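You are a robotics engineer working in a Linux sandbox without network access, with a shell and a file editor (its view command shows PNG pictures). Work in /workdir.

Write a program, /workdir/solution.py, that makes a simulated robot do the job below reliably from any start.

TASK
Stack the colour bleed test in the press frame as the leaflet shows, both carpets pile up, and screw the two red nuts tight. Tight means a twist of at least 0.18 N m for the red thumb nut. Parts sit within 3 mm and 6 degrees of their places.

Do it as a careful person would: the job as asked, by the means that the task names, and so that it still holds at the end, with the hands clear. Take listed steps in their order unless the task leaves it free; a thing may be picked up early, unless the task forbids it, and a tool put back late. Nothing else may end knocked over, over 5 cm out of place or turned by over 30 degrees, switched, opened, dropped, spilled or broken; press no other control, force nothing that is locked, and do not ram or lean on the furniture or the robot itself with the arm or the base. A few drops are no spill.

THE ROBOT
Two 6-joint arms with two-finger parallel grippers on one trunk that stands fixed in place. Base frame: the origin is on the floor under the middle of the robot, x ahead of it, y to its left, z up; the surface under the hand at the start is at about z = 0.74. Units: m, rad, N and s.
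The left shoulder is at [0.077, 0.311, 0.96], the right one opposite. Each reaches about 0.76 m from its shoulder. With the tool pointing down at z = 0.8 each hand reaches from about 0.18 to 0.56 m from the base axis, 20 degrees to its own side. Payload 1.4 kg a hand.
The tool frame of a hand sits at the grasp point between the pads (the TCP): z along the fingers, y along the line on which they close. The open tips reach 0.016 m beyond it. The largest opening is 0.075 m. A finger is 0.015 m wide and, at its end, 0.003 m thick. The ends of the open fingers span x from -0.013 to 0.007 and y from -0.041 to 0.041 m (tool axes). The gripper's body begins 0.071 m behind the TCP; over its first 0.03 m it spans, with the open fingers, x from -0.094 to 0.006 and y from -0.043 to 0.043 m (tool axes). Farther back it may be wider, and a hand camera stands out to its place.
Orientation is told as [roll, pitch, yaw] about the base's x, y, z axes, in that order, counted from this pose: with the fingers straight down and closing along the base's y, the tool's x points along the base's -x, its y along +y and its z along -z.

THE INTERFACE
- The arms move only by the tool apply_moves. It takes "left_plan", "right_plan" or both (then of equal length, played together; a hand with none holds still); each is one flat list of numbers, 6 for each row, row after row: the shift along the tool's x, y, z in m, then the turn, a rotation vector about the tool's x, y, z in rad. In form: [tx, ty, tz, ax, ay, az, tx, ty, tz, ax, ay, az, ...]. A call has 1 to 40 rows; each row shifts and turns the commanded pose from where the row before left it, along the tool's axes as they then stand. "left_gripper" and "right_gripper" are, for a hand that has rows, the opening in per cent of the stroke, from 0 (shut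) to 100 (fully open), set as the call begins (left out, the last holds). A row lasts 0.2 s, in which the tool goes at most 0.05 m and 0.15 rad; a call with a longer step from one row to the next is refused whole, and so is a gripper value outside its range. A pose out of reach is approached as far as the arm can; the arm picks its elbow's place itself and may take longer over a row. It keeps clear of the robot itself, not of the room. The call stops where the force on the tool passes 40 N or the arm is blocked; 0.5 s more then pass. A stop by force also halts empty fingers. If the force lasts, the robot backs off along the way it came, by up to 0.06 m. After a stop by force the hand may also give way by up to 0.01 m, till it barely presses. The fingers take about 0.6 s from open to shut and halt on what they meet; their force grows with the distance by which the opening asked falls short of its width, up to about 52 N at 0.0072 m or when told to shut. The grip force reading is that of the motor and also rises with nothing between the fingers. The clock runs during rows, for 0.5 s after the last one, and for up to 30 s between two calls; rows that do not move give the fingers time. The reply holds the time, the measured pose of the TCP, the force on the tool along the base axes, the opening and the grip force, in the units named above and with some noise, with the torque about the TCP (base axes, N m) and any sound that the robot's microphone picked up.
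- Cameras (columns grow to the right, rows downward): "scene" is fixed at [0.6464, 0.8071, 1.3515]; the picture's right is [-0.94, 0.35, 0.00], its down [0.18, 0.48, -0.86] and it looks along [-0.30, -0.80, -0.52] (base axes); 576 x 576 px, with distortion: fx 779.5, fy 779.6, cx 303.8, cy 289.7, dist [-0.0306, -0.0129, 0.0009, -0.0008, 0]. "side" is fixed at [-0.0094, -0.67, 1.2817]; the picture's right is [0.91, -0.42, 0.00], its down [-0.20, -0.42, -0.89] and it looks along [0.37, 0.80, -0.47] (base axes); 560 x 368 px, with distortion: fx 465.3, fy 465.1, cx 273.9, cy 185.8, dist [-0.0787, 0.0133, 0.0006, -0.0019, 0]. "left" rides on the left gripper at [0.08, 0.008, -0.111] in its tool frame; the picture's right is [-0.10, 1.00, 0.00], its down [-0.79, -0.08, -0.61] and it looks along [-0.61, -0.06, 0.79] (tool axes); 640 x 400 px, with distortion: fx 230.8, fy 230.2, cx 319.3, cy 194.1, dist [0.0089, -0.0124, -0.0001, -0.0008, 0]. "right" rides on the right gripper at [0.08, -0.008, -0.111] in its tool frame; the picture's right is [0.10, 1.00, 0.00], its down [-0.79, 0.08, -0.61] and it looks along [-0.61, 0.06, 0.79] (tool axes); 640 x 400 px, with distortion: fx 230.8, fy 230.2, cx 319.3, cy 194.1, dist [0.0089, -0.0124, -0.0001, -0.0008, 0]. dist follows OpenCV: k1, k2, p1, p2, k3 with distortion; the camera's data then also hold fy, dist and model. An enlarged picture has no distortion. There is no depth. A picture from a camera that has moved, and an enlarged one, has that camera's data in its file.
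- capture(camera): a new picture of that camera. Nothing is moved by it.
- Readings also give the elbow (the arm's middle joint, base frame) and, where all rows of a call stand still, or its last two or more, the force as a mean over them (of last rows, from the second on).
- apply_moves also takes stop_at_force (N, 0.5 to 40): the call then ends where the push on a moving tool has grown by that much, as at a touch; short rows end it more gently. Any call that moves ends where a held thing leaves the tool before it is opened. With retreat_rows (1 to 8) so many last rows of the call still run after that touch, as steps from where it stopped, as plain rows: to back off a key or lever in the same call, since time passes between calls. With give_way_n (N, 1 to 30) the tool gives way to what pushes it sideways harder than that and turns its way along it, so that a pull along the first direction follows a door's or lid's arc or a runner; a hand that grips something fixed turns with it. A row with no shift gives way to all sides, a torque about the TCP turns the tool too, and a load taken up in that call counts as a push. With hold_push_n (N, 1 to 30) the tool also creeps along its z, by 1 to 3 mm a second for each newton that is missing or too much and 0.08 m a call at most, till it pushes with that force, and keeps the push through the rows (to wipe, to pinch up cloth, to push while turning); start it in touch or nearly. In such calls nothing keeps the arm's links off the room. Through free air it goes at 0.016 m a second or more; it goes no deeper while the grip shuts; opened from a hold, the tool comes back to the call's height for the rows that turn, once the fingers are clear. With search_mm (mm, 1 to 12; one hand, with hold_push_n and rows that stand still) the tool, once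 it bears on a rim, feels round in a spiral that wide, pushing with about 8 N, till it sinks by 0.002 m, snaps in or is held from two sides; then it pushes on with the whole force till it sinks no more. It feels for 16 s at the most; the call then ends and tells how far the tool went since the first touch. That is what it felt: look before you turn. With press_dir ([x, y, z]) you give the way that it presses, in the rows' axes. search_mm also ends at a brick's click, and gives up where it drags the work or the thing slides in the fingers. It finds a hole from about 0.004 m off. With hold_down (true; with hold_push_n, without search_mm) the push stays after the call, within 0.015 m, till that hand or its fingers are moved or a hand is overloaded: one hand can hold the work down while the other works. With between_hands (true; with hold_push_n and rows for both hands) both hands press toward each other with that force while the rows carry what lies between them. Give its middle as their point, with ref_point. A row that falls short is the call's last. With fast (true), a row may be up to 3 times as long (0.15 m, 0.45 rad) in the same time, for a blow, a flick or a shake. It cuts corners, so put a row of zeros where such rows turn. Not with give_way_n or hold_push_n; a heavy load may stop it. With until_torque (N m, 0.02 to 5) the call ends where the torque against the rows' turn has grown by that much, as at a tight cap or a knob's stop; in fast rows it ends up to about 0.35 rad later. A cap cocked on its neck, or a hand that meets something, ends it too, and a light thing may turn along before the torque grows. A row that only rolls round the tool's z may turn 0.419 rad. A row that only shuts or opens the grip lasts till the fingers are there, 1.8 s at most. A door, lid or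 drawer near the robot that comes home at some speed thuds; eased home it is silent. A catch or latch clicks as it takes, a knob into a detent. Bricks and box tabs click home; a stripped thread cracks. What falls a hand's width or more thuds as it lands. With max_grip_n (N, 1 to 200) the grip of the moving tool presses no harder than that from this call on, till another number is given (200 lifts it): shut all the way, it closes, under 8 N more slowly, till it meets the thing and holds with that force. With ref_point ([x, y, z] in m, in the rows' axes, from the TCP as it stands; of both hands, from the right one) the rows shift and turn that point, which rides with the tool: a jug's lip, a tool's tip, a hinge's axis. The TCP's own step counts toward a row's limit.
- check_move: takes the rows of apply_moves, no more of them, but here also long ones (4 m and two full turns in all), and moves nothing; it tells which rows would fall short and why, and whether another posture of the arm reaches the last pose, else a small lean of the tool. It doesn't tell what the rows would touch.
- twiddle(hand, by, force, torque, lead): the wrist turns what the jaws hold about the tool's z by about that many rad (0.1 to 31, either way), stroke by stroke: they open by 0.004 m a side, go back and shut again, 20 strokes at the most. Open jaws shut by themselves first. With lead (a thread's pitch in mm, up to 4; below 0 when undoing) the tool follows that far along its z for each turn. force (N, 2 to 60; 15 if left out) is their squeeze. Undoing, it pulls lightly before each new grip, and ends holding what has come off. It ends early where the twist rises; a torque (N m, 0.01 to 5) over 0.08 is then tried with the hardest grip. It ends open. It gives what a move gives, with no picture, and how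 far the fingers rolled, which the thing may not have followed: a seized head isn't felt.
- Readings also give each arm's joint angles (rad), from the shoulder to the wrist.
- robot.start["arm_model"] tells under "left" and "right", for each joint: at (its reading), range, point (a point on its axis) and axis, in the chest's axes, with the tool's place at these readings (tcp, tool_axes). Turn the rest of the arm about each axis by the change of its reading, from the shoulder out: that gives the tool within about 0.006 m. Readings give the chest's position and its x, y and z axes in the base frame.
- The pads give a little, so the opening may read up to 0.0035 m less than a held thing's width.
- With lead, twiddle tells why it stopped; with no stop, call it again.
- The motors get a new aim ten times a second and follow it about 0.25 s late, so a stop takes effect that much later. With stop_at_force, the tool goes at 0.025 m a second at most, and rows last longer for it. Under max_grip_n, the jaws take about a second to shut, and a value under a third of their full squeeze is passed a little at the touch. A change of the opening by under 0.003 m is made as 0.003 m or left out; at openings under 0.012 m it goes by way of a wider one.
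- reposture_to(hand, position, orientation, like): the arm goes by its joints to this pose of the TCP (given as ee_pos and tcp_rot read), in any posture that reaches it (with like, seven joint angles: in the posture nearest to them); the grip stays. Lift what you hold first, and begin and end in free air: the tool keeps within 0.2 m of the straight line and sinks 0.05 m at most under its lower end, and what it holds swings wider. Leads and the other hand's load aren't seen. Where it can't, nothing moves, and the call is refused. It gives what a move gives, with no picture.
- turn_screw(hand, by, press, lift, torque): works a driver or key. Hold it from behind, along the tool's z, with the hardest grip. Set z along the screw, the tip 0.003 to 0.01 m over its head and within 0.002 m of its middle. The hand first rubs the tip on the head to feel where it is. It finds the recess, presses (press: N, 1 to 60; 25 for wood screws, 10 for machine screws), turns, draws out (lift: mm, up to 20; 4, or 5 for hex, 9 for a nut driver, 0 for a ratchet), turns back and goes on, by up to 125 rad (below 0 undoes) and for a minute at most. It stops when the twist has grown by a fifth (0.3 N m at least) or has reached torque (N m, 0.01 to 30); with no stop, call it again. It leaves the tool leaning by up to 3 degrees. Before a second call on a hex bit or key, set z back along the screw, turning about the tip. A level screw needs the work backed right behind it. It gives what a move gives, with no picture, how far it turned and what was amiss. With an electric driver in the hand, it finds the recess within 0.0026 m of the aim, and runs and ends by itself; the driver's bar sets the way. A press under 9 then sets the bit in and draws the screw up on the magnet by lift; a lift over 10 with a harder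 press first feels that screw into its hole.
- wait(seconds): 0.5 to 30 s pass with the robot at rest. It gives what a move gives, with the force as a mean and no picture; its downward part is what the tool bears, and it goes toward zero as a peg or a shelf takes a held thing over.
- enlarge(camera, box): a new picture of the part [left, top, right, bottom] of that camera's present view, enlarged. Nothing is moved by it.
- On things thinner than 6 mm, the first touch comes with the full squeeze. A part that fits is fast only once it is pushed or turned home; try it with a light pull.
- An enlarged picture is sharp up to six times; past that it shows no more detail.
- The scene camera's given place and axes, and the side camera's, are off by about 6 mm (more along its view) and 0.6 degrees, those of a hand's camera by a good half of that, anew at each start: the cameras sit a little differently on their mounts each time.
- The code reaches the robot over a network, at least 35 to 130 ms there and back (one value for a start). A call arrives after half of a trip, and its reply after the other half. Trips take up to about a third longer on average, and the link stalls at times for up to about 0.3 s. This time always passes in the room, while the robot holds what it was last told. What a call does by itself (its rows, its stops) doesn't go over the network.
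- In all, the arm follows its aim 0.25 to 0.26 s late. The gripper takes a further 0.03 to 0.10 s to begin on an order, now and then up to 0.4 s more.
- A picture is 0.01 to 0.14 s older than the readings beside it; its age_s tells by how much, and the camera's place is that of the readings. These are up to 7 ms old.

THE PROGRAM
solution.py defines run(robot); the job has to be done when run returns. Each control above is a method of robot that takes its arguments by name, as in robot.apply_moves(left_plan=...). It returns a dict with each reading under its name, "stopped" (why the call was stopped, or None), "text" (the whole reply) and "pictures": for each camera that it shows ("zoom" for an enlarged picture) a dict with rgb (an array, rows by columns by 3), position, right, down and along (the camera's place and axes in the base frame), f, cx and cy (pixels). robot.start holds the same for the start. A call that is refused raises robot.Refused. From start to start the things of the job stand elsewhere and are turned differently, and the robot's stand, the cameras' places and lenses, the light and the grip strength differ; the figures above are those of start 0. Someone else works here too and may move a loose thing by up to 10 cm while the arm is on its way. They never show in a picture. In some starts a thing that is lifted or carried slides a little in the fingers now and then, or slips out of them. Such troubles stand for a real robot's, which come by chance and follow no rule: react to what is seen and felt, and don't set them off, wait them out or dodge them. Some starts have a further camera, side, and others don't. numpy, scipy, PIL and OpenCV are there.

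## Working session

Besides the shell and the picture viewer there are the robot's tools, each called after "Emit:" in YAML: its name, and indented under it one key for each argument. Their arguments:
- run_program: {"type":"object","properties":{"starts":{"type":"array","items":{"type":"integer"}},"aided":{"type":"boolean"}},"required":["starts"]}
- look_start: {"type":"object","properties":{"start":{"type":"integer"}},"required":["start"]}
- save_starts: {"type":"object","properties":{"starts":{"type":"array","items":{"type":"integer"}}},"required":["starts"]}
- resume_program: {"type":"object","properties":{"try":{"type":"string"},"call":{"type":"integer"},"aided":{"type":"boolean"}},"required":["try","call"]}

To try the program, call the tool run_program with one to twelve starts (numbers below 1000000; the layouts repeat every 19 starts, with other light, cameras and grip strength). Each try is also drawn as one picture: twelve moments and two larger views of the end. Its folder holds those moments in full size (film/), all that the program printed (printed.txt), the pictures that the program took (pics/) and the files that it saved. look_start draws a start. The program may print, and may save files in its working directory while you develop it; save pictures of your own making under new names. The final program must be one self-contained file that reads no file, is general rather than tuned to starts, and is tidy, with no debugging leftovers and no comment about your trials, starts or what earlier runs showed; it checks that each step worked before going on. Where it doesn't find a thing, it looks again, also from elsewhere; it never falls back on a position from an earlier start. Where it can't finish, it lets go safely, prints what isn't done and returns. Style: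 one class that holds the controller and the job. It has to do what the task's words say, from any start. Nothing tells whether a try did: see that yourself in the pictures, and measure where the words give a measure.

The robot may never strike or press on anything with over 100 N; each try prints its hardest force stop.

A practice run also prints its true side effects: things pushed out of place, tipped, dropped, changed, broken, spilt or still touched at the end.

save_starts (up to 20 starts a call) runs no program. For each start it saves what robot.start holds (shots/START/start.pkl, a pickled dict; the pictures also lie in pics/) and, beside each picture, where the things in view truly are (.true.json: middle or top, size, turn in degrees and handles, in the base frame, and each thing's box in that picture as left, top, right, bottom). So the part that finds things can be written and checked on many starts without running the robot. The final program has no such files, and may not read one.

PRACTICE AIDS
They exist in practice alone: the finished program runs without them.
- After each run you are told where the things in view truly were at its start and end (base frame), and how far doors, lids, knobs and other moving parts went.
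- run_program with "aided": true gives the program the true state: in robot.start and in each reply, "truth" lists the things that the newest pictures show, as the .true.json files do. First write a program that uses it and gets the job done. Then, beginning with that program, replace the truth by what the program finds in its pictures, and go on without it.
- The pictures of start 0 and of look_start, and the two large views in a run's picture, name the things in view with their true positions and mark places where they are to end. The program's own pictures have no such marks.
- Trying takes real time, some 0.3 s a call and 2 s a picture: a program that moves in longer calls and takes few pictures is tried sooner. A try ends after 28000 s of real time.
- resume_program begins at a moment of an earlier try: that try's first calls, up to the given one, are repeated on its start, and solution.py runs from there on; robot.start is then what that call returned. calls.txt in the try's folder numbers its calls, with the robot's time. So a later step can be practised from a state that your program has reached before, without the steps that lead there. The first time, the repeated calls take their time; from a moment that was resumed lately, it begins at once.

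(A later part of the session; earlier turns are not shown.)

```bash
cd /workdir; cat core.py
```

```text
"""Stacks the colour bleed test in its press frame and tightens the two thumb nuts.

The arms' readings are some degrees off, so each arm is calibrated on the press frame with its own
hand camera, and every grasp and placement is steered by fitting shape models to fresh pictures.
"""
from contextlib import suppress
from functools import lru_cache
from types import SimpleNamespace

import cv2
import numpy as np
from scipy.ndimage import maximum_filter1d
from scipy.spatial import ConvexHull
from scipy.spatial.transform import Rotation

# ---------------------------------------------------------------------------------------- geometry

UP = np.array([0.0, 0.0, 1.0])
POINTING_DOWN = np.diag([-1.0, 1.0, -1.0])


def rotation(vector):
    vector = np.asarray(vector, float)
    return Rotation.from_rotvec(vector.reshape(-1, 3)).as_matrix().reshape(vector.shape + (3,))


def rotation_vector(matrix):
    return Rotation.from_matrix(matrix.reshape(-1, 3, 3)).as_rotvec().reshape(matrix.shape[:-1])


def pose(place=(0, 0, 0), axes=np.eye(3)):
    place = np.asarray(place, float)
    result = np.zeros(np.broadcast_shapes(place.shape[:-1], axes.shape[:-2]) + (4, 4))
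    result[..., :3, :3], result[..., :3, 3], result[..., 3, 3] = axes, place, 1
    return result


def turn(axis, angle):
    """Pose that turns about the x (0), y (1) or z (2) axis."""
    return pose(axes=rotation(np.multiply.outer(angle, np.eye(3)[axis])))


def inverse(frame):
    axes = np.swapaxes(frame[..., :3, :3], -1, -2)
    return pose(-(axes @ frame[..., :3, 3:])[..., 0], axes)


def carry(frame, points):
    return points @ np.swapaxes(frame[..., :3, :3], -1, -2) + frame[..., None, :3, 3]


def raised(frame, height):
    return pose(np.multiply.outer(height, UP)) @ frame


def nudged(frame, step):
    return pose(frame[:3, 3] + step[:3], rotation(step[3:]) @ frame[:3, :3])


def offset(frame, origin):
    """Shift and turn, in base axes, that lead from origin to frame."""
    turned = frame[..., :3, :3] @ np.swapaxes(origin[..., :3, :3], -1, -2)
    return np.concatenate([frame[..., :3, 3] - origin[..., :3, 3], rotation_vector(turned)], -1)


def heading(frame):
    return np.arctan2(frame[1, 0], frame[0, 0])


def lean(frame):
    return np.arccos(np.clip(frame[2, 2], -1, 1))


def levelled(frame, height):
    return pose([*frame[:2, 3], height]) @ turn(2, heading(frame))


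def points_of(shape):
    return np.vstack([part.points for part in shape])


def box_around(points, margin):
    low, high = points.min(0) - margin, points.max(0) + margin
    return np.array([(x, y, z) for x in (low[0], high[0]) for y in (low[1], high[1]) for z in (low[2], high[2])])


def hand_pose(place, yaw, tilt=0.0):
    """Fingers down, turned by yaw; tilt leans the wrist over to the camera's side."""
    return pose(place) @ turn(2, yaw) @ pose(axes=POINTING_DOWN) @ turn(1, -np.asarray(tilt))


def camera_pose(picture):
    axes = np.array([picture['right'], picture['down'], picture['along']]).T
    return pose(picture['position'], Rotation.from_matrix(axes).as_matrix())


# -------------------------------------------------------------------------------------- kinematics

def arm_chain(model, chest, side):
    """An arm's joint axes and its tool, with all joints at zero."""
    used = [i for i, (low, high) in enumerate(model['range']) if high > low]
    axes = np.array(model['axis'])[used]
    arm = SimpleNamespace(
        side=side, limits=np.array(model['range'])[used], points=np.array(model['point'])[used] + chest,
        axes=axes / np.linalg.norm(axes, axis=1)[:, None],
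        tool=pose(np.add(model['tcp'], chest), Rotation.from_matrix(np.array(model['tool_axes']).T).as_matrix()))
    arm.tool, arm.points, arm.axes = forward(arm, -np.array(model['at'])[used])
    return arm


def forward(arm, joints):
    """Tool pose, joint points and joint axes at these joint angles."""
    chain, points, axes = pose(np.zeros(joints.shape[:-1] + (3,))), [], []
    for i in range(6):
        points.append(carry(chain, arm.points[i][None])[..., 0, :])
        axes.append(chain[..., :3, :3] @ arm.axes[i])
        turned = rotation(joints[..., i, None] * arm.axes[i])
        chain = chain @ pose(arm.points[i] - turned @ arm.points[i], turned)
    return chain @ arm.tool, np.stack(points, -2), np.stack(axes, -2)


def backward(arm, tool):
    """Joint angles, elbow up, for a tool pose. Out of reach the elbow comes out straight."""
    base, shoulder, elbow, wrist, swivel, roll = arm.points
    upper, fore = elbow[2] - shoulder[2], np.hypot(*(wrist - elbow)[[0, 2]])
    x, z = tool[..., :3, 0], tool[..., :3, 2]
    centre = (tool[..., :3, 3] - abs(arm.tool[1, 3] - base[1]) * z - (arm.tool[0, 3] - roll[0]) * x
              - [base[0], base[1], shoulder[2]])
    azimuth = np.arctan2(centre[..., 1], centre[..., 0])
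    across = np.stack([-np.sin(azimuth), np.cos(azimuth), 0 * azimuth], -1)
    pitch = np.arctan2((z * np.cross(across, UP)).sum(-1), z[..., 2]) % (2 * np.pi)
    out = np.hypot(centre[..., 0], centre[..., 1]) - (shoulder[0] - base[0]) - (swivel[2] - wrist[2]) * np.sin(pitch)
    high = centre[..., 2] - (swivel[2] - wrist[2]) * np.cos(pitch)
    bend = np.arccos(np.clip((out ** 2 + high ** 2 - upper ** 2 - fore ** 2) / (2 * upper * fore), -1, 1))
    second = np.arctan2(out, high) - np.arctan2(fore * np.sin(bend), upper + fore * np.cos(bend))
    third = bend + np.arctan2(elbow[0] - wrist[0], wrist[2] - elbow[2])
    hinge = np.cross(across, z)
    twist = np.arctan2((np.cross(x, hinge) * z).sum(-1), (x * hinge).sum(-1))
    swing = np.arcsin(np.clip((z * across).sum(-1), -1, 1))
    return np.stack([-arm.side * azimuth, second, third, pitch - second - third,
                     np.pi / 2 + arm.side * swing, arm.side * twist], -1)


def joints_for(arm, tool):
    joints = backward(arm, tool)
    return 2 * joints - backward(arm, forward(arm, joints)[0])


def within_reach(arm, joints, margin=0.06):
    return (((joints > arm.limits[:, 0] + margin) & (joints < arm.limits[:, 1] - margin)).all(-1)
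            & (joints[..., 2] > 0.42 + margin) & (joints[..., 2] < 2.6))


def paced(arm, knots, speed):
    """Joint angles, one set a row, along straight legs between knots, with a soft start and end."""
    fine = np.vstack([knots[:1]] + [np.linspace(a, b, 9)[1:] for a, b in zip(knots, knots[1:])])
    tools = forward(arm, fine)[0]
    steps = offset(tools[1:], tools[:-1])
    lengths = np.maximum(np.linalg.norm(steps[:, :3], axis=1) / speed, np.linalg.norm(steps[:, 3:], axis=1) / 0.125)
    along = np.r_[0, np.cumsum(lengths + 1e-9)]
    count = int(np.ceil(along[-1])) + 2 * (along[-1] > 2)
    pace = np.minimum(np.minimum(np.arange(count) + 1, count - np.arange(count)) / 3, 1)
    marks = np.cumsum(pace) / pace.sum() * along[-1]
    return np.stack([np.interp(marks, along, column) for column in fine.T], 1)


def gravity_torques(arm, joints, payload):
    tool, points, axes = forward(arm, joints)
    masses = [(1.2, points[..., 2, :], 2), (1.0, points[..., 3, :], 3),
              (1.1, carry(tool, np.array([[-0.04, 0, -0.13]]))[..., 0, :], 6), (payload, tool[..., :3, 3], 6)]
    torques = np.zeros(joints.shape)
    for mass, place, borne_by in masses:
        levers = (np.cross(UP, place[..., None, :] - points) * axes).sum(-1)
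        torques[..., :borne_by] += (9.81 * np.asarray(mass)[..., None] * levers)[..., :borne_by]
    return torques


MIDDLE_POSTURE = np.array([0.4, 0.7, 1.3, 0.8, 1.5, 0.0])


def corrected(arm, errors, joints, ways, payload):
    """The true tool pose, given the joints' zeros, gains, flex and backlash, and the gripper's and arm's seats."""
    zeros, gains, flex, backlash, seat, foot = np.split(errors, 6, -1)
    true_joints = (joints + zeros + gains * (joints - MIDDLE_POSTURE) + flex * gravity_torques(arm, joints, payload)
                   - backlash * ways)
    foot = pose(arm.points[0] + foot[..., :3], rotation(foot[..., 3:])) @ pose(-arm.points[0])
    return foot @ forward(arm, true_joints)[0] @ pose(seat[..., :3], rotation(seat[..., 3:]))


# ------------------------------------------------------------------------------------------ shapes

NOTHING, DARK, METAL, RED, BLUE, AMBER, FELT, PLAIN, HAND = range(9)


def solid(corners, material, weight=1.0, spacing=0.003, above=-1.0):
    """A convex solid: its planes, and samples of those edges that lie higher than `above`."""
    corners = np.array(corners, float)
    hull = ConvexHull(corners)
    normals, samples = hull.equations[:, :3], [np.zeros((0, 13))]
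    for i, triangle in enumerate(hull.simplices):
        for k, j in enumerate(hull.neighbors[i]):
            if j > i and normals[i] @ normals[j] < 1 - 1e-6:
                a, b = corners[np.delete(triangle, k)]
                length = np.linalg.norm(b - a)
                count = max(1, round(length / spacing))
                shared = np.r_[(b - a) / length, normals[i], normals[j], weight * min(1, 2 * length / count / spacing)]
                samples.append(np.c_[a + np.outer((np.arange(count) + 0.5) / count, b - a), np.tile(shared, (count, 1))])
    samples = np.vstack(samples)
    return SimpleNamespace(points=np.vstack([corners[::1 + len(corners) // 32], samples[::1 + len(samples) // 120, :3]]),
                           planes=np.unique(hull.equations.round(6), axis=0), material=material,
                           edges=samples[(samples[:, 2] > above) & (samples[:, 12] > 0)])


def block(xs, ys, zs, material, **options):
    return solid([(x, y, z) for x in xs for y in ys for z in zs], material, **options)


def slab(half_width, half_length, zs, material, x=0.0, **options):
    return block((x - half_width, x + half_width), (-half_length, half_length), zs, material, **options)


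def drum(radii, zs, material, y=0.0, sides=32, **options):
    """A round solid with one radius, or with a radius for each height."""
    angles = np.arange(sides) * 2 * np.pi / sides
    return solid([(r * np.cos(a), y + r * np.sin(a), z) for r, z in np.broadcast(radii, zs) for a in angles], material, **options)


PLATE_TOP, GUIDE_TOP, THREAD_TOP, STUD_TOP, STUD_Y = 0.015, 0.051, 0.070, 0.086, 0.072
BAR_THICKNESS, BAR_TOP = 0.01, 0.062
TIP = 0.016
OPENING = 0.075


def frame_shape():
    shape, floor = [slab(0.0415, 0.0893, (0, 0.0145), METAL, spacing=0.005, above=0.0144)], 0.0157
    for end in (1, -1):
        shape.append(block((-0.0267, 0.0267), (end * 0.0512, end * 0.0548), (floor, GUIDE_TOP), DARK))
        for side in (1, -1):
            shape.append(block((side * 0.0233, side * 0.0267), (end * 0.0374, end * 0.0548), (floor, GUIDE_TOP), DARK))
        shape.append(drum((0.0039, 0.0039, 0.003), (floor, 0.0845, STUD_TOP), METAL, end * STUD_Y, sides=20, weight=0.7))
    return shape


def carpet_shape(colour):
    return [slab(0.021, 0.0487, (0.0035, 0.0083), colour, spacing=0.002), slab(0.022, 0.05, (0, 0.003), PLAIN, weight=0)]


def plate_shape():
    return [slab(0.0218, 0.0496, (0.0006, 0.0059), AMBER, spacing=0.002)]


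def felt_shape(width=0.044):
    return [slab(width / 2, 0.05, (0, 0.0057), FELT, spacing=0.002)]


def bar_shape():
    top = BAR_THICKNESS - 0.0001
    return [slab(0.0219, 0.0879, (0.0006, top), METAL), drum(0.005, (top, 0.0272), METAL, sides=20, weight=0.4)] + [
        drum(0.0048, (top - 1e-4, top + 5e-5), DARK, end * STUD_Y, sides=20, weight=2, above=top) for end in (1, -1)]


def load_shape():
    return [drum(0.0248, (0.0008, 0.0402), DARK, sides=64), drum(0.008, (0.0402, 0.0512), DARK),
            drum(0.0117, (0.0512, 0.0616), DARK)]


def nut_shape():
    return [drum(0.0138, (0.008, 0.0198), RED, sides=48, spacing=0.0015), drum(0.0084, (0.0007, 0.008), RED),
            drum(0.0044, (0.0197, 0.01985), DARK, sides=24, weight=0.5, above=0.0198, spacing=0.0015)]


FINGER = [(0.0, -0.004, 0.0, 0.00285), (0.025, -0.026, 0.00035, 0.0075), (0.072, -0.064, 0.003, 0.027)]


def finger_shape(opening, material, margin=0.0, cut=0.0, **options):
    """Both fingers, cut short by some length. FINGER lists height over the tip, back edge, inner face and outer face."""
    shape = []
    for side in (1, -1):
        rings = [[(x, side * (y + opening / 2), TIP - max(height, cut) + margin) for x in (0.006 + margin, back - margin)
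                  for y in (inner - margin, outer + margin)] for height, back, inner, outer in FINGER]
        shape += [solid(low + high, material, **options) for low, high in zip(rings, rings[1:])]
    return shape


@lru_cache(maxsize=64)
def hand_shape(opening, margin=0.0, cut=0.0):
    return finger_shape(opening, HAND, margin, cut, spacing=0.004) + [
        slab(0.035 + margin, opening / 2 + 0.026, (-0.072, -0.056), HAND, x=-0.029, spacing=0.008),
        slab(0.05 + margin, 0.044, (-0.2, -0.071), HAND, x=-0.044, spacing=0.015),
        block((0, 0.097), (-0.021, 0.021), (-0.128, -0.098), HAND, spacing=0.008)]


def finger_tips(opening):
    return np.array([(x, y, TIP) for x in (0.006, FINGER[0][1]) for y in (opening / 2, -opening / 2)])


def distance(shape, points):
    return np.min([(points @ part.planes[:, :3].T + part.planes[:, 3]).max(-1).min(-1) for part in shape], 0)


def clearance(shape, places, scene, most=0.05):
    """The least gap between a shape at each of some poses and a scene of (shape, pose) pairs."""
    gaps, own = np.full(len(places), most), points_of(shape)
    for other, place in scene:
        relative, theirs = inverse(place) @ places, points_of(other)
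        moved = carry(relative, own)
        near = ((moved.max(1) > theirs.min(0) - most) & (moved.min(1) < theirs.max(0) + most)).all(1)
        if near.any():
            gaps[near] = np.min([gaps[near], distance(other, moved[near]),
                                 distance(shape, carry(inverse(relative[near]), theirs))], 0)
    return gaps


# ------------------------------------------------------------------------------------------ vision

EDGE_SIGNS = {AMBER: (0, 0, -1), BLUE: (0, 0, 1), RED: (0, 1, 0), DARK: (-1, 0, 0)}


def prepared(picture, camera, blinds):
    """An undistorted picture in channels of brightness, redness and blueness, with its camera and the robot's parts."""
    lens = np.array([[picture['f'], 0, picture['cx']], [0, picture.get('fy', picture['f']), picture['cy']], [0, 0, 1]])
    rgb = np.ascontiguousarray(picture['rgb'])
    if picture.get('dist') is not None:
        rgb = cv2.undistort(rgb, lens, np.array(picture['dist'], float))
    red, green, blue = cv2.split(cv2.GaussianBlur(rgb.astype(np.float32), (0, 0), 0.8))
    total = red + green + blue + 30
    channels = cv2.merge([total / 3, 2 * (red - green) / total, 3 * (blue - (red + green) / 2) / total])
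    tints = cv2.merge([np.log(total / 3), np.log((red + 8) / (green + 8)), np.log((blue + 8) / (green + 8))])
    return SimpleNamespace(rgb=rgb, channels=channels, tints=tints, focal=lens[[0, 1], [0, 1]], centre=lens[:2, 2],
                           camera=camera, blinds=blinds)


def pixels(view, points):
    local = carry(inverse(view.camera), points)
    return local[:, :2] / np.maximum(local[:, 2:], 1e-3) * view.focal + view.centre, local[:, 2]


def inside(view, spots, border=3):
    return ((spots > border) & (spots < np.array(view.rgb.shape[1::-1]) - 1 - border)).all(-1)


def sample(image, spots):
    spots = spots.astype(np.float32)
    return cv2.remap(image, spots[..., 0], spots[..., 1], cv2.INTER_LINEAR, borderMode=cv2.BORDER_REPLICATE)


def cast(view, scene, spots):
    """Depth, material and surface normal met at each pixel, in a scene of (shape, pose) pairs."""
    rays = np.c_[(spots - view.centre) / view.focal, np.ones(len(spots))] @ view.camera[:3, :3].T
    depth, material, normal = np.full(len(rays), np.inf), np.zeros(len(rays), int), np.zeros((len(rays), 3))
    for shape, place in scene:
        eye, local = carry(inverse(place), view.camera[None, :3, 3])[0], rays @ place[:3, :3]
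        for part in shape:
            rate = local @ part.planes[:, :3].T + 1e-12
            crossing = -(part.planes @ np.r_[eye, 1]) / rate
            entries = np.where(rate < 0, crossing, -np.inf)
            entry = entries.max(1)
            hit = (entry > 0) & (entry < depth) & (entry < np.where(rate < 0, np.inf, crossing).min(1))
            depth[hit], material[hit] = entry[hit], part.material
            normal[hit] = part.planes[entries[hit].argmax(1), :3]
    return depth, material, normal


def outline(view, shape, place, others):
    """The edge points of a shape that the view should show, and how they move with the shape's pose."""
    edges = np.vstack([part.edges for part in shape])
    to_eye = carry(inverse(place), view.camera[None, :3, 3]) - edges[:, :3]
    first, second = (to_eye * edges[:, 6:9]).sum(1) > 0, (to_eye * edges[:, 9:12]).sum(1) > 0
    edges = edges[(first != second) | (first & ((edges[:, 6:9] * edges[:, 9:12]).sum(1) < 0.8))]
    points = carry(place, edges[:, :3])
    spots, depth = pixels(view, points)
    along = pixels(view, points + 1e-4 * edges[:, 3:6] @ place[:3, :3].T)[0] - spots
    length = np.linalg.norm(along, axis=1) + 1e-9
    normals = np.c_[-along[:, 1], along[:, 0]] / length[:, None]
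    weights = edges[:, 12] * np.clip(length * depth / (1e-4 * view.focal[0]), 0, 1)
    scene = [(shape, place)] + others + view.blinds
    met, material, face = (a.reshape((3, len(spots)) + a.shape[1:]) for a in cast(
        view, scene, np.vstack([spots - 1.5 * normals, spots + 1.5 * normals, spots])))
    creased = ((face[0] * face[1]).sum(1) < 0.8) & np.isin(material[0], (METAL, FELT))
    keep = (inside(view, spots) & (depth > 0.02) & (met[2] > depth - 0.001) & (material != HAND).all(0)
            & ((material[0] != material[1]) | creased))
    slope = np.c_[normals * view.focal, -(normals * (spots - view.centre)).sum(1)] / depth[:, None]
    slope = slope @ view.camera[:3, :3].T
    return SimpleNamespace(view=view, spots=spots[keep], normals=normals[keep], sides=material[:2, keep],
                           weights=weights[keep], slopes=np.c_[slope, np.cross(points - place[:3, 3], slope)][keep])


def outlines(views, shape, place, others):
    """The outlines in those views that show a shape, with all their points' slopes and weights."""
    lines = [line for line in (outline(view, shape, place, others) for view in views) if len(line.spots) >= 10]
    return (lines, np.vstack([np.zeros((0, 6))] + [line.slopes for line in lines]),
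            np.concatenate([[]] + [line.weights + 1e-9 for line in lines]))


def edge_strengths(line, reach):
    """How much each pixel across each outline point looks like the expected edge."""
    steps = np.arange(-reach - 1, reach + 2)[None, :, None] * line.normals[:, None]
    along = line.normals[:, ::-1] * [1, -1]
    strips = sum(sample(line.view.channels, (line.spots + k * along)[:, None] + steps) for k in (-2, 0, 2)) / 3
    change = strips[:, 2:] - strips[:, :-2]
    change[..., 0] *= 1.7 / (cv2.blur(strips[..., 0], (15, 1))[:, 1:-1] + 10)
    strengths = np.linalg.norm(change, axis=2)
    for material, sign in EDGE_SIGNS.items():
        for side, way in zip(line.sides, (-1, 1)):
            strengths[side == material] = np.maximum(0, way * change[side == material] @ np.array(sign, np.float32))
    return strengths


def edge_candidates(strengths):
    """Offsets and merits of the four clearest edges across each outline point."""
    middle = strengths[:, 1:-1]
    peaks = np.where((middle > strengths[:, :-2]) & (middle >= strengths[:, 2:]), middle, 0)
    rows, best = np.arange(len(peaks))[:, None], np.argsort(-peaks, 1)[:, :4]
    before, at, after = (strengths[rows, best + k] for k in range(3))
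    shift = np.clip(0.5 * (before - after) / np.minimum(before - 2 * at + after, -1e-9), -0.5, 0.5)
    height = peaks[rows, best]
    merit = (height / (height + 0.05)) ** 2 * np.sqrt(height / (height[:, :1] + 1e-9))
    return best + 1 + shift - strengths.shape[1] // 2, merit


def spread(shift, turned, axes=np.eye(3)):
    """Square root of a pose's covariance, from its deviations along and about some axes."""
    result = np.zeros((6, 6))
    result[:3, :3], result[3:, 3:] = axes * shift, axes * turned
    return result


def hunt(views, shape, place, others, doubt):
    """The pose, among many drawn from the doubt about it, whose outline lies best on edges."""
    lines, slopes, weights = outlines(views, shape, place, others)
    if not lines:
        return place
    pick, random = slice(None, None, 1 + len(weights) // 300), np.random.default_rng(0)
    slopes = slopes[pick] @ doubt
    reach = int(np.clip(3 * np.linalg.norm(slopes, axis=1).max(), 5, 150))
    strengths = np.vstack([edge_strengths(line, reach) for line in lines])[pick]
    strengths = strengths / (strengths + 0.15)
    best = np.zeros((1, 6))
    for width, keep in zip(np.geomspace(1.1, 0.06, 6), (100, 60, 40, 20, 10, 1)):
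        tries = np.vstack([best, best[random.integers(len(best), size=3000)] + random.normal(0, width, (3000, 6))])
        slack = 1 + 2 * int(width * reach / 15)
        widened = cv2.blur(maximum_filter1d(strengths, slack, axis=1), (slack + 2, 1))
        found = np.take_along_axis(widened, np.clip((slopes @ tries.T).round().astype(int) + reach, 0, 2 * reach), 1)
        best = tries[np.argsort(0.003 * (tries ** 2).sum(1) - np.average(found, 0, weights[pick]))[:keep]]
    return nudged(place, doubt @ best[0])


def fit(views, shape, guess, others, doubt):
    """Fits a shape's pose to some views. The score is the share of its outline found on edges."""
    place = hunt(views, shape, guess, others, doubt)
    if np.linalg.norm(offset(place, guess) * [1, 1, 1, 0.05, 0.05, 0.05]) > 0.004:
        place = hunt(views, shape, place, others, doubt / 3)
    prior = np.linalg.inv(doubt @ doubt.T)
    for reach in (7, 4, 2.5):
        lines, slopes, weights = outlines(views, shape, place, others)
        if not lines:
            return SimpleNamespace(pose=guess, score=0.0, count=0)
        offsets, merits = edge_candidates(np.vstack([edge_strengths(line, int(1.5 * reach) + 2) for line in lines]))
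        step, drift = np.zeros(6), offset(place, guess)
        for width in np.geomspace(0.7 * reach, 0.35 * reach, 6):
            odds = merits * np.exp(-0.5 * ((offsets - (slopes @ step)[:, None]) / width) ** 2)
            support = odds.sum(1) / (odds.sum(1) + 0.1)
            aims = (odds * offsets).sum(1) / (odds.sum(1) + 1e-12)
            pull = slopes.T * weights * support * 0.2 / width ** 2
            information = pull @ slopes
            step = np.linalg.solve(information + prior, pull @ aims - prior @ drift)
        place = nudged(place, step)
    return SimpleNamespace(pose=place, score=np.average(support, weights=weights), count=len(weights), information=information)


def best_of(fits):
    return max(fits, key=lambda found: found.score, default=SimpleNamespace(score=0.0))


GRID_STEP = 0.003
GRID = np.stack(np.meshgrid(np.arange(0.13, 0.8, GRID_STEP), np.arange(-0.48, 0.48, GRID_STEP), indexing='ij'), -1)


def top_view(view, height):
    """A view's tints on a level grid at some height, and where on the grid they can be seen."""
    spots, depth = pixels(view, np.c_[GRID.reshape(-1, 2), np.full(GRID[..., 0].size, height)])
    spots, depth = spots.reshape(GRID.shape), depth.reshape(GRID.shape[:2])
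    if not hasattr(view, 'free'):
        coarse = np.stack(np.meshgrid(*(np.arange(2, size, 4) for size in view.rgb.shape[1::-1])), -1)
        hidden = cast(view, view.blinds, coarse.reshape(-1, 2))[1].reshape(coarse.shape[:2]) == HAND
        view.free = cv2.resize(1 - cv2.dilate(hidden.astype(np.float32), None, iterations=2), view.rgb.shape[1::-1])
    return sample(view.tints, spots), inside(view, spots) & (depth > 0.02) & (sample(view.free, spots) > 0.9)


def likeness(tints, colour):
    return np.exp(-0.5 * (((tints - colour[0]) / colour[1]) ** 2).sum(-1) ** 2 / 4)


def shows(views, kind, place):
    """Whether some view shows a kind's colour where the top of a thing of that kind would be."""
    points = carry(place, np.c_[kind.probes[0], np.full(len(kind.probes[0]), kind.top)])
    return any(likeness(sample(view.tints, pixels(view, points)[0][None]) - view.table, kind.colour).mean() > 0.4
               for view in views if inside(view, pixels(view, points)[0]).all())


def oblong_probes(half_width, half_length):
    """Probe points within an oblong, and in a group outside each of its sides."""
    marks = np.linspace(-1, 1, 5)
    inner = [(x * (half_width - 0.005), y * (half_length - 0.006)) for x in marks[::2] for y in marks]
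    outer = [[(side * (half_width + 0.007), 0.8 * half_length * mark) for mark in marks] for side in (1, -1)] + [
        [(0.7 * half_width * mark, side * (half_length + 0.007)) for mark in marks] for side in (1, -1)]
    return np.array(inner), np.array(outer), np.radians(np.arange(-90, 90, 4))


def ring_probes(inner_radius, outer_radius):
    ring = np.stack([np.cos(np.arange(16) * np.pi / 8), np.sin(np.arange(16) * np.pi / 8)], 1)
    return ring * inner_radius, ring[None] * outer_radius, np.zeros(1)


def candidates(views, kind, foot, count=4):
    """The places where the views, laid over each other, best show a kind of thing standing at some height."""
    total, weight = np.zeros(GRID.shape[:2]), np.full(GRID.shape[:2], 1e-6)
    for view in views:
        tints, seen = top_view(view, foot + kind.top)
        share = seen / (((GRID - view.camera[:2, 3]) ** 2).sum(-1) + 0.05) ** 2
        total, weight = total + share * likeness(tints - view.table, kind.colour), weight + share
    merged = np.where(weight > 1e-3, total / weight, 0.3).astype(np.float32)
    cells = np.argwhere(cv2.blur(merged * (weight > 1e-3), (7, 7)) > 0.35)[:, ::-1]
    cells = cells[::1 + len(cells) // 30000]
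    if not len(cells):
        return []
    inner, outer, yaws = kind.probes
    scores = []
    for yaw in yaws:
        values = [sample(merged, cells[:, None] + (points @ turn(2, yaw)[:2, :2].T)[:, ::-1] / GRID_STEP).mean(1)
                  for points in [inner, *outer]]
        scores.append(values[0] - 0.5 * np.max(values[1:], 0) - 0.5 * np.mean(values[1:], 0))
    places, best, found = GRID[cells[:, 1], cells[:, 0]], np.max(scores, 0), []
    while len(found) < count and best.max() > 0.25:
        i = best.argmax()
        found.append((best[i], pose([*places[i], foot]) @ turn(2, yaws[np.argmax(scores, 0)[i]])))
        best = np.where(np.linalg.norm(places - places[i], axis=1) < 0.027, 0, best)
    return found
```

```bash
cd /workdir; cat job_a.py
```

```text
# --------------------------------------------------------------------------------------------- job

TABLE = 0.74
REST_TOP = 0.012
WRIST_RADIUS = 0.07
JOINT_STIFFNESS = np.array([80.0, 80, 80, 40, 20, 20])
RUN_UP = np.array([0.018, 0.028, 0.028, 0.018, 0.018, 0.018])
ARM_ERRORS = np.r_[[0] * 12, [0, 0.001, 0, 0.015, 0.025, 0], [0.002, 0.001, 0, 0, 0.001, 0], [0] * 9, [0, -0.008, 0]]
ARM_DOUBT = np.r_[[0.03, 0.02, 0.025, 0.04, 0.03, 0.05], [0.007] * 6, [0, 0.002, 0.004, 0.015, 0.015, 0.005],
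                  [0.001] * 6, [0.001] * 3, [0.006] * 3, [0.002] * 3, [0.007, 0.007, 0]]
FRAME_DOUBT = np.array([0.05, 0.05, 0.002, 0, 0, 0.2])
FRAME_VIEWS = [(0, 0, 0, 0.17), (40, 15, 0, 0.16), (20, 25, 0.7, 0.18), (-10, 10, -0.8, 0.18), (-45, -10, 0, 0.14),
               (-45, 35, 0, 0.16), (-90, 5, 0.6, 0.17), (-90, 30, 0, 0.17), (-90, 15, 0, 0.13)]
TABLE_VIEWS = [(0.42, 0.20, 0.96, 0, 10), (0.37, 0.02, 0.95, -70, 15), (0.33, 0.24, 0.95, -90, 5), (0.30, 0.18, 0.94, 0, -8)]


def kind(name, shape, colour, latitude, top, probes, **more):
    return SimpleNamespace(name=name, shape=shape, colour=np.array([colour, latitude]), top=top, probes=probes,
                           hover=points_of(shape)[:, 2].max() + 0.03, **more)


PAD = dict(probes=oblong_probes(0.022, 0.05), width=0.044, grip_foot=0.001, grip_force=14, mass=0.0, symmetry=2,
           grip_yaws=np.radians([90, 270]), grip_shifts=np.arange(-3, 4) * 0.008, feet=(REST_TOP, 0))
ROUND = dict(grip_yaws=np.arange(24) * np.pi / 12, grip_shifts=np.zeros(1), feet=(0,))
FRAME = kind('press frame', frame_shape(), (-0.3, -0.06, 0.16), (1.1, 0.07, 0.055), 0.014, oblong_probes(0.042, 0.09))
LEAFLET = kind('leaflet', [solid([(x, y, z) for x, z in ((0, 0), (0.193, 0.265), (0.193, 0)) for y in (-0.6, 0.6)], PLAIN,
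                                 spacing=0.05)], (0.25, -0.06, 0.12), (0.4, 0.07, 0.05), 0.0,
               (np.array([(x, y) for x in (0.003, 0.009) for y in np.linspace(-0.18, 0.18, 13)]),
                np.array([[(-0.005, y) for y in np.linspace(-0.18, 0.18, 13)]]), np.radians(np.arange(-24, 25, 1.5))))
RED_CARPET = kind('red carpet', carpet_shape(RED), (-0.8, 0.55, 0.16), (0.45, 0.2, 0.09), 0.01, **PAD)
BLUE_CARPET = kind('blue carpet', carpet_shape(BLUE), (-0.7, -0.17, 0.53), (0.5, 0.12, 0.16), 0.01, **PAD)
FELT_PAD = kind('white felt', felt_shape(), (0.3, -0.06, 0.125), (0.3, 0.07, 0.045), 0.006, **PAD)
AMBER_PLATE = kind('amber plate', plate_shape(), (-0.12, 0.17, -0.85), (0.45, 0.15, 0.3), 0.006, **PAD)
BAR = kind('pressure bar', bar_shape(), (0.15, -0.07, 0.17), (0.45, 0.07, 0.06), BAR_THICKNESS, oblong_probes(0.022, 0.088),
           width=0.01, grip_foot=BAR_THICKNESS + 0.003, grip_force=40, mass=0.17, symmetry=2, **ROUND)
LOAD = kind('press load', load_shape(), (-0.95, -0.06, 0.16), (0.4, 0.09, 0.1), 0.04, ring_probes(0.018, 0.034),
            width=0.05, grip_foot=0.012, grip_force=200, mass=0.65, symmetry=24, **ROUND)
NUT = kind('thumb nut', nut_shape(), (-0.4, 0.78, 0.04), (0.45, 0.28, 0.1), 0.02, ring_probes(0.009, 0.021),
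           width=0.028, grip_foot=0.004, grip_force=20, mass=0.0, symmetry=24, **ROUND)
# The leaflet's order: each part, its seat's y and z in the frame, and the height of the guides, studs or peg that take it.
STACK = [(RED_CARPET, 0, PLATE_TOP, GUIDE_TOP), (FELT_PAD, 0, 0.025, GUIDE_TOP), (AMBER_PLATE, 0, 0.031, GUIDE_TOP),
         (BLUE_CARPET, 0, 0.037, GUIDE_TOP), (FELT_PAD, 0, 0.0465, GUIDE_TOP), (BAR, 0, BAR_TOP - BAR_THICKNESS, STUD_TOP),
         (LOAD, 0, BAR_TOP, BAR_TOP + 0.02), (NUT, STUD_Y, THREAD_TOP, STUD_TOP), (NUT, -STUD_Y, THREAD_TOP, STUD_TOP)]
FREE_TURNS = 6.7
TIGHT = 0.35
ATTEMPTS = 8
RAILS = [block((-0.04, 0.04), (end * 0.03, end * 0.04), (0, REST_TOP), PLAIN, spacing=0.01) for end in (1, -1)]
NEXT_STATION = [block((-0.01, 0.2), (0.385, 0.6), (0, 0.11), PLAIN, spacing=0.01)]
LINK = [slab(0.05, 0.05, (-0.05, 0.05), HAND, spacing=0.05)]


class Trouble(Exception):
    """A step did not work out."""


class BleedTestJob:
    def __init__(self, robot):
        self.robot, self.reading = robot, robot.start
        self.hands = [self.new_hand('left', 1), self.new_hand('right', -1)]
        self.frame, self.frame_guess, self.frame_lost = None, None, False
        self.things = [SimpleNamespace(kind=part, shape=part.shape, target=pose((0, y, z)), entry=rim - z, pose=None,
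                                       lost=True, seat=None, turns=0.0) for part, y, z, rim in STACK]
        self.table = ([block((0, 1), (-1, 1), (TABLE - 0.2, TABLE), PLAIN, spacing=1)], np.eye(4))
        self.trunk = ([block((-0.1, 0.145), (-0.41, 0.41), (0.793, 0.858), HAND, spacing=0.01)], np.eye(4))
        self.fixtures, self.rails = [], []

    def new_hand(self, name, side):
        start = self.robot.start
        hand = SimpleNamespace(
            name=name, side=side, arm=arm_chain(start['arm_model'][name], start['chest position'], side),
            errors=ARM_ERRORS, sightings=[], ways=np.zeros(6), payload=0.0, held=None, grip=None, opening=OPENING,
            parked=False)
        hand.command = hand.goal = self.read_pose(hand)
        hand.joints = joints_for(hand.arm, hand.command)
        hand.mount = hand.stated_mount = inverse(hand.command) @ camera_pose(start['pictures'][name])
        return hand

    def other(self, hand):
        return self.hands[hand is self.hands[0]]

    # ----------------------------------------------------------------------------- the arms' true poses

    def read_pose(self, hand):
        axes = Rotation.from_euler('xyz', self.reading[hand.name + '_tcp_rot']).as_matrix() @ POINTING_DOWN
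        return pose(self.reading[hand.name + '_ee_pos'], axes)

    def note_pose(self, hand, read):
        """Takes over a pose read from the motors, and tells how far the tool has moved."""
        before, hand.joints = hand.joints, joints_for(hand.arm, read)
        hand.ways = np.clip(hand.ways + (hand.joints - before) / 0.002, -1, 1)
        return np.linalg.norm(read[:3, 3] - forward(hand.arm, before)[0][:3, 3])

    def tool(self, hand, joints=None):
        """Where the tool truly is at these joint readings, or at the present ones."""
        return corrected(hand.arm, hand.errors, hand.joints if joints is None else joints, hand.ways, hand.payload)

    def aim(self, hand, tool):
        """The joint readings that put the tool truly at this pose."""
        joints = wanted = backward(hand.arm, tool)
        for _ in range(4):
            joints = joints + wanted - backward(hand.arm, self.tool(hand, joints))
        return joints

    def calibrate(self):
        """Fits both arms' errors and the frame's pose to all sightings of the frame."""
        doubt, count = np.r_[FRAME_DOUBT, ARM_DOUBT, ARM_DOUBT], len(ARM_DOUBT)
        expected = np.r_[np.zeros(6), ARM_ERRORS, ARM_ERRORS]

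        def misfits(errors):
            frames = pose(self.frame_guess[:3, 3] + errors[:, :3], rotation(errors[:, 3:6]) @ self.frame_guess[:3, :3])
            parts = []
            for i, hand in enumerate(self.hands):
                if hand.sightings:
                    joints, ways, seen, whitening = map(np.array, zip(*hand.sightings))
                    own = errors[:, None, 6 + i * count:6 + (i + 1) * count]
                    found = corrected(hand.arm, own, joints, ways, 0.0) @ hand.mount @ seen
                    parts.append((whitening @ offset(found, frames[:, None])[..., None])[..., 0])
            return np.concatenate(parts, 1)

        scaled = np.r_[offset(self.frame, self.frame_guess), self.hands[0].errors, self.hands[1].errors]
        scaled = (scaled - expected) / np.maximum(doubt, 1e-9)
        for round_ in range(4):
            values = misfits(expected + (scaled + 1e-3 * np.eye(len(doubt) + 1, len(doubt), -1)) * doubt)
            trust = 1 / np.sqrt(1 + (round_ > 1) * (values[0] ** 2).sum(1, keepdims=True) / 25)
            slopes = ((values[1:] - values[0]) * trust).reshape(len(doubt), -1) / 1e-3
            scaled -= np.linalg.solve(slopes @ slopes.T + np.eye(len(doubt)), slopes @ (values[0] * trust).ravel() + scaled)
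        frame_step, self.hands[0].errors, self.hands[1].errors = np.split(expected + scaled * doubt, [6, 6 + count])
        self.frame = nudged(self.frame_guess, frame_step)

    # ------------------------------------------------------------------------------------------ moving

    def note(self, hand, reading):
        self.reading, hand.opening = reading, reading[hand.name + '_gripper_width']
        return self.note_pose(hand, self.read_pose(hand))

    def send(self, hand, commands, opening=None, **options):
        """Leads the commanded pose through these poses. Tells whether the call ran to its end."""
        rows = options[hand.name + '_plan'] = []
        reached = hand.command
        for command in commands:
            step = offset(inverse(reached) @ command, np.eye(4)).round(4)
            reached = reached @ pose(step[:3], rotation(step[3:]))
            rows += step.tolist()
        if opening is not None:
            options[hand.name + '_gripper'] = float(np.clip(100 * opening / OPENING, 0, 100))
        try:
            self.note(hand, self.robot.apply_moves(**options))
        except self.robot.Refused as refusal:
            raise Trouble(f'a move was refused: {refusal}') from refusal
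        finished = not self.reading['stopped'] and 'out of reach' not in self.reading['text']
        hand.command = reached if finished else self.read_pose(hand)
        hand.parked = False
        if 'left the tool' in (self.reading['stopped'] or ''):
            self.note(hand, self.robot.wait(seconds=1.5))
        self.check_held(hand)
        return finished

    def check_held(self, hand):
        if hand.held and hand.opening < 0.7 * hand.held.kind.width:
            raise Trouble(f'the {self.forget_held(hand).kind.name} slipped out of the fingers')

    def forget_held(self, hand):
        thing = hand.held
        thing.pose, thing.shape, hand.held, hand.payload = self.place_of(thing), thing.kind.shape, None, 0.0
        return thing

    def squeeze(self, hand, opening, **options):
        self.send(hand, hand.command[None], opening, **options)

    def lead(self, hand, knots, speed, **options):
        """Leads the commanded pose through a list of joint angles."""
        knots = np.vstack([joints_for(hand.arm, hand.command), knots])
        commands = forward(hand.arm, paced(hand.arm, knots, speed))[0]
        return all(self.send(hand, rows, **options) for rows in np.array_split(commands, 1 + len(commands) // 40))

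    def follow(self, hand, path, speed=0.03, **options):
        """Moves through a list of joint readings, allowing for the sag under the payload."""
        path = np.atleast_2d(path)
        sag = (gravity_torques(hand.arm, path, hand.payload) - gravity_torques(hand.arm, path, 0.0)) / JOINT_STIFFNESS
        hand.goal = self.tool(hand, path[-1])
        return self.lead(hand, path - sag, speed, **options)

    def command_for(self, hand, tool):
        """The joint angles to command for a near pose, if the arm goes on lagging as it does now."""
        return joints_for(hand.arm, hand.command) + self.aim(hand, tool) - hand.joints

    def descend(self, hand, goal, gain=0.7, speed=0.01):
        """Moves straight to a near goal, making up for a share of the lag behind the last goal.

        It never turns back upward, for the joints' friction would swallow the next steps down.
        """
        change = offset(goal, hand.goal) + gain * offset(hand.goal, self.tool(hand))
        change[2] = min(change[2], 0)
        hand.goal = goal
        self.lead(hand, self.command_for(hand, nudged(self.tool(hand), change)), speed)

    def wiggle(self, hand, radius):
        """Circles about the commanded pose with a slight twist, so that what the hand holds can slip home."""
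        angles = np.arange(1, 25) * np.pi / 6
        swell = radius * np.minimum(1, 2 * np.sin(angles / 4))
        circle = np.c_[np.cos(angles), np.sin(angles), np.zeros((24, 3)), 3 * np.sin(1.5 * angles)] * swell[:, None]
        self.send(hand, np.array([nudged(hand.command, point) for point in circle]))

    # ------------------------------------------------------------------------------------------ seeing

    def snap(self, hand, points=None):
        """A picture from the hand's camera at rest, enlarged on some points if they are given."""
        for _ in range(4):
            if self.note(hand, self.robot.wait(seconds=0.5)) < 0.0008:
                break
        self.check_held(hand)
        if points is None:
            picture = self.robot.capture(camera=hand.name)['pictures'][hand.name]
        else:
            lens = self.robot.start['pictures'][hand.name]
            local = carry(inverse(self.tool(hand) @ hand.mount), points)
            spots = local[:, :2] / np.maximum(local[:, 2:], 0.02) * lens['f'] + [lens['cx'], lens['cy']]
            size = np.array(lens['rgb'].shape[1::-1])
            low, high = np.clip(spots.min(0) - 8, 0, size), np.clip(spots.max(0) + 8, 0, size)
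            half = size * np.clip(max(((high - low) / size).max(), 0.048 / local[:, 2].mean()), 0.18, 1) / 2
            middle = np.clip((low + high) / 2, half, size - half)
            box = np.r_[middle - half, middle + half].round().astype(int).tolist()
            picture = self.robot.enlarge(camera=hand.name, box=box)['pictures']['zoom']
        self.note_pose(hand, camera_pose(picture) @ inverse(hand.stated_mount))
        return prepared(picture, self.tool(hand) @ hand.mount, self.blinds())

    def close_up(self, hand, shape, place, margin):
        return self.snap(hand, carry(place, box_around(points_of(shape), margin)))

    def overview(self, hand):
        """A whole picture, ready to be searched for things."""
        view = self.snap(hand)
        tints, seen = top_view(view, TABLE)
        bare = seen & (abs(GRID[..., 0] - 0.39) < 0.11) & (abs(GRID[..., 1]) < 0.33)
        view.table = np.median(tints[bare if bare.sum() > 500 else seen], 0)
        return view

    def place_of(self, thing):
        for hand in self.hands:
            if hand.held is thing:
                return self.tool(hand) @ hand.grip
        if thing.seat is not None:
            return self.frame @ thing.seat
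        return None if thing.lost else thing.pose

    def parts(self, without=None):
        """Shapes and poses of the frame and of all parts whose places are known."""
        listed = [(FRAME, FRAME.shape, self.frame)] + [(t, t.shape, self.place_of(t)) for t in self.things]
        return [(shape, place) for item, shape, place in listed if item is not without and place is not None]

    def blinds(self):
        """The parts of the robot that can hide things from a camera."""
        return [self.trunk] + [(hand_shape(hand.opening, 0.0015), self.tool(hand)) for hand in self.hands if not hand.parked]

    def sight_fingers(self, hand):
        """Where the fingers lie from where the camera's mount puts them, in tool axes."""
        shape = finger_shape(hand.opening, DARK, spacing=0.0015, above=-0.04)
        view = self.snap(hand, carry(self.tool(hand), box_around(np.vstack([part.edges[:, :3] for part in shape]), 0.004)))
        view.blinds = []
        found = fit([view], shape, self.tool(hand), [], spread([0.003] * 3, [0.003] * 3))
        return (inverse(self.tool(hand)) @ found.pose)[:3, 3]

    # ------------------------------------------------------------------------------------- first looks

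    def station(self, hand, place, yaw, tilt, sight=(0, 0, 0)):
        """Goes where a line of sight from the tool meets a place, leaning over further if the reach needs it."""
        for more in range(0, 31, 5):
            turned = hand_pose(place, np.radians(yaw) * hand.side, np.radians(tilt + more))
            away = turned[:3, :3] @ [sight[0], sight[1] * hand.side, 1]
            joints = self.aim(hand, pose(away * sight[2] / away[2]) @ turned)
            if within_reach(hand.arm, joints) and self.room(hand, joints[None], hand_shape(OPENING), self.obstacles()) > 0.015:
                self.travel(hand, self.tool(hand, joints), opening=OPENING)
                return True
        return False

    def tour(self, hand):
        """Yields views of the table from several places."""
        for x, y, z, yaw, tilt in TABLE_VIEWS:
            if self.station(hand, (x, y * hand.side, z), yaw, tilt):
                yield self.overview(hand)

    def find_frame(self, hand):
        for view in self.tour(hand):
            best = best_of(fit([view], FRAME.shape, place, [], spread([0.012] * 3, [0.04, 0.04, 0.08]))
                           for _, place in candidates([view], FRAME, TABLE))
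            if best.score > 0.7:
                flipped = self.frame is not None and abs(offset(best.pose, self.frame)[5]) > np.pi / 2
                return best.pose @ turn(2, np.pi * flipped)
        raise Trouble(f'the {hand.name} camera did not find the press frame')

    def learn_arm(self, hand):
        """Looks at the frame from several sides, to calibrate the arm and its camera."""
        fingers, expected = [], self.find_frame(hand)
        if self.frame is None:
            self.frame = self.frame_guess = levelled(expected, TABLE)
        for yaw, tilt, aside, height in FRAME_VIEWS:
            if not self.station(hand, [*expected[:2, 3], TABLE], yaw, tilt, (0.3, aside, height)):
                continue
            wide = 1 / (1 + len(hand.sightings)) ** 0.6
            view = self.close_up(hand, FRAME.shape, expected, 0.02 * wide)
            found = fit([view], FRAME.shape, expected, [], spread([0.012 * wide] * 3, [0.04 * wide] * 3))
            if found.score > 0.7:
                covariance = np.linalg.inv(found.information + np.eye(6)) + np.diag([0.0003 ** 2] * 3 + [0.002 ** 2] * 3)
                hand.sightings.append((hand.joints, hand.ways, inverse(view.camera) @ found.pose,
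                                       np.linalg.inv(np.linalg.cholesky(covariance))))
                self.calibrate()
                expected = self.frame
            if len(fingers) < 3:
                fingers.append(self.sight_fingers(hand))
        if len(hand.sightings) < 4:
            raise Trouble(f'the {hand.name} camera could not make out the press frame')
        hand.mount = pose(-np.median(fingers, 0)) @ hand.mount
        self.calibrate()

    def survey(self):
        """Calibrates the arms, and notes where the parts, their rests and the leaflet stand."""
        views = []
        for hand in self.hands:
            self.learn_arm(hand)
            views += self.tour(hand)
            self.fixtures = [(LEAFLET.shape, place) for _, place in candidates(views, LEAFLET, TABLE, 1)]
            self.fixtures.append((NEXT_STATION, pose(self.frame[:3, 3])))
        for thing in self.things:
            for place in self.likely_places(thing, views, thing.kind.feet[:1])[:1]:
                thing.pose, thing.lost = place, False
                if thing.kind.feet[0] == REST_TOP:
                    self.rails.append((RAILS, raised(place, -REST_TOP)))
        left, right = self.things[-2:]
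        if not right.lost and left.pose[1, 3] < right.pose[1, 3]:
            left.pose, right.pose = right.pose, left.pose

    def likely_places(self, thing, views, feet):
        """Places that look like the thing and are taken neither by another part nor by a fixture."""
        found = sorted((item for foot in feet for item in candidates(views, thing.kind, TABLE + foot)), key=lambda item: -item[0])
        taken = self.parts(thing) + self.fixtures
        return [place for _, place in found
                if all(distance(shape, carry(inverse(other), raised(place, 0.003)[None, :3, 3])) > 0.005 for shape, other in taken)]
```

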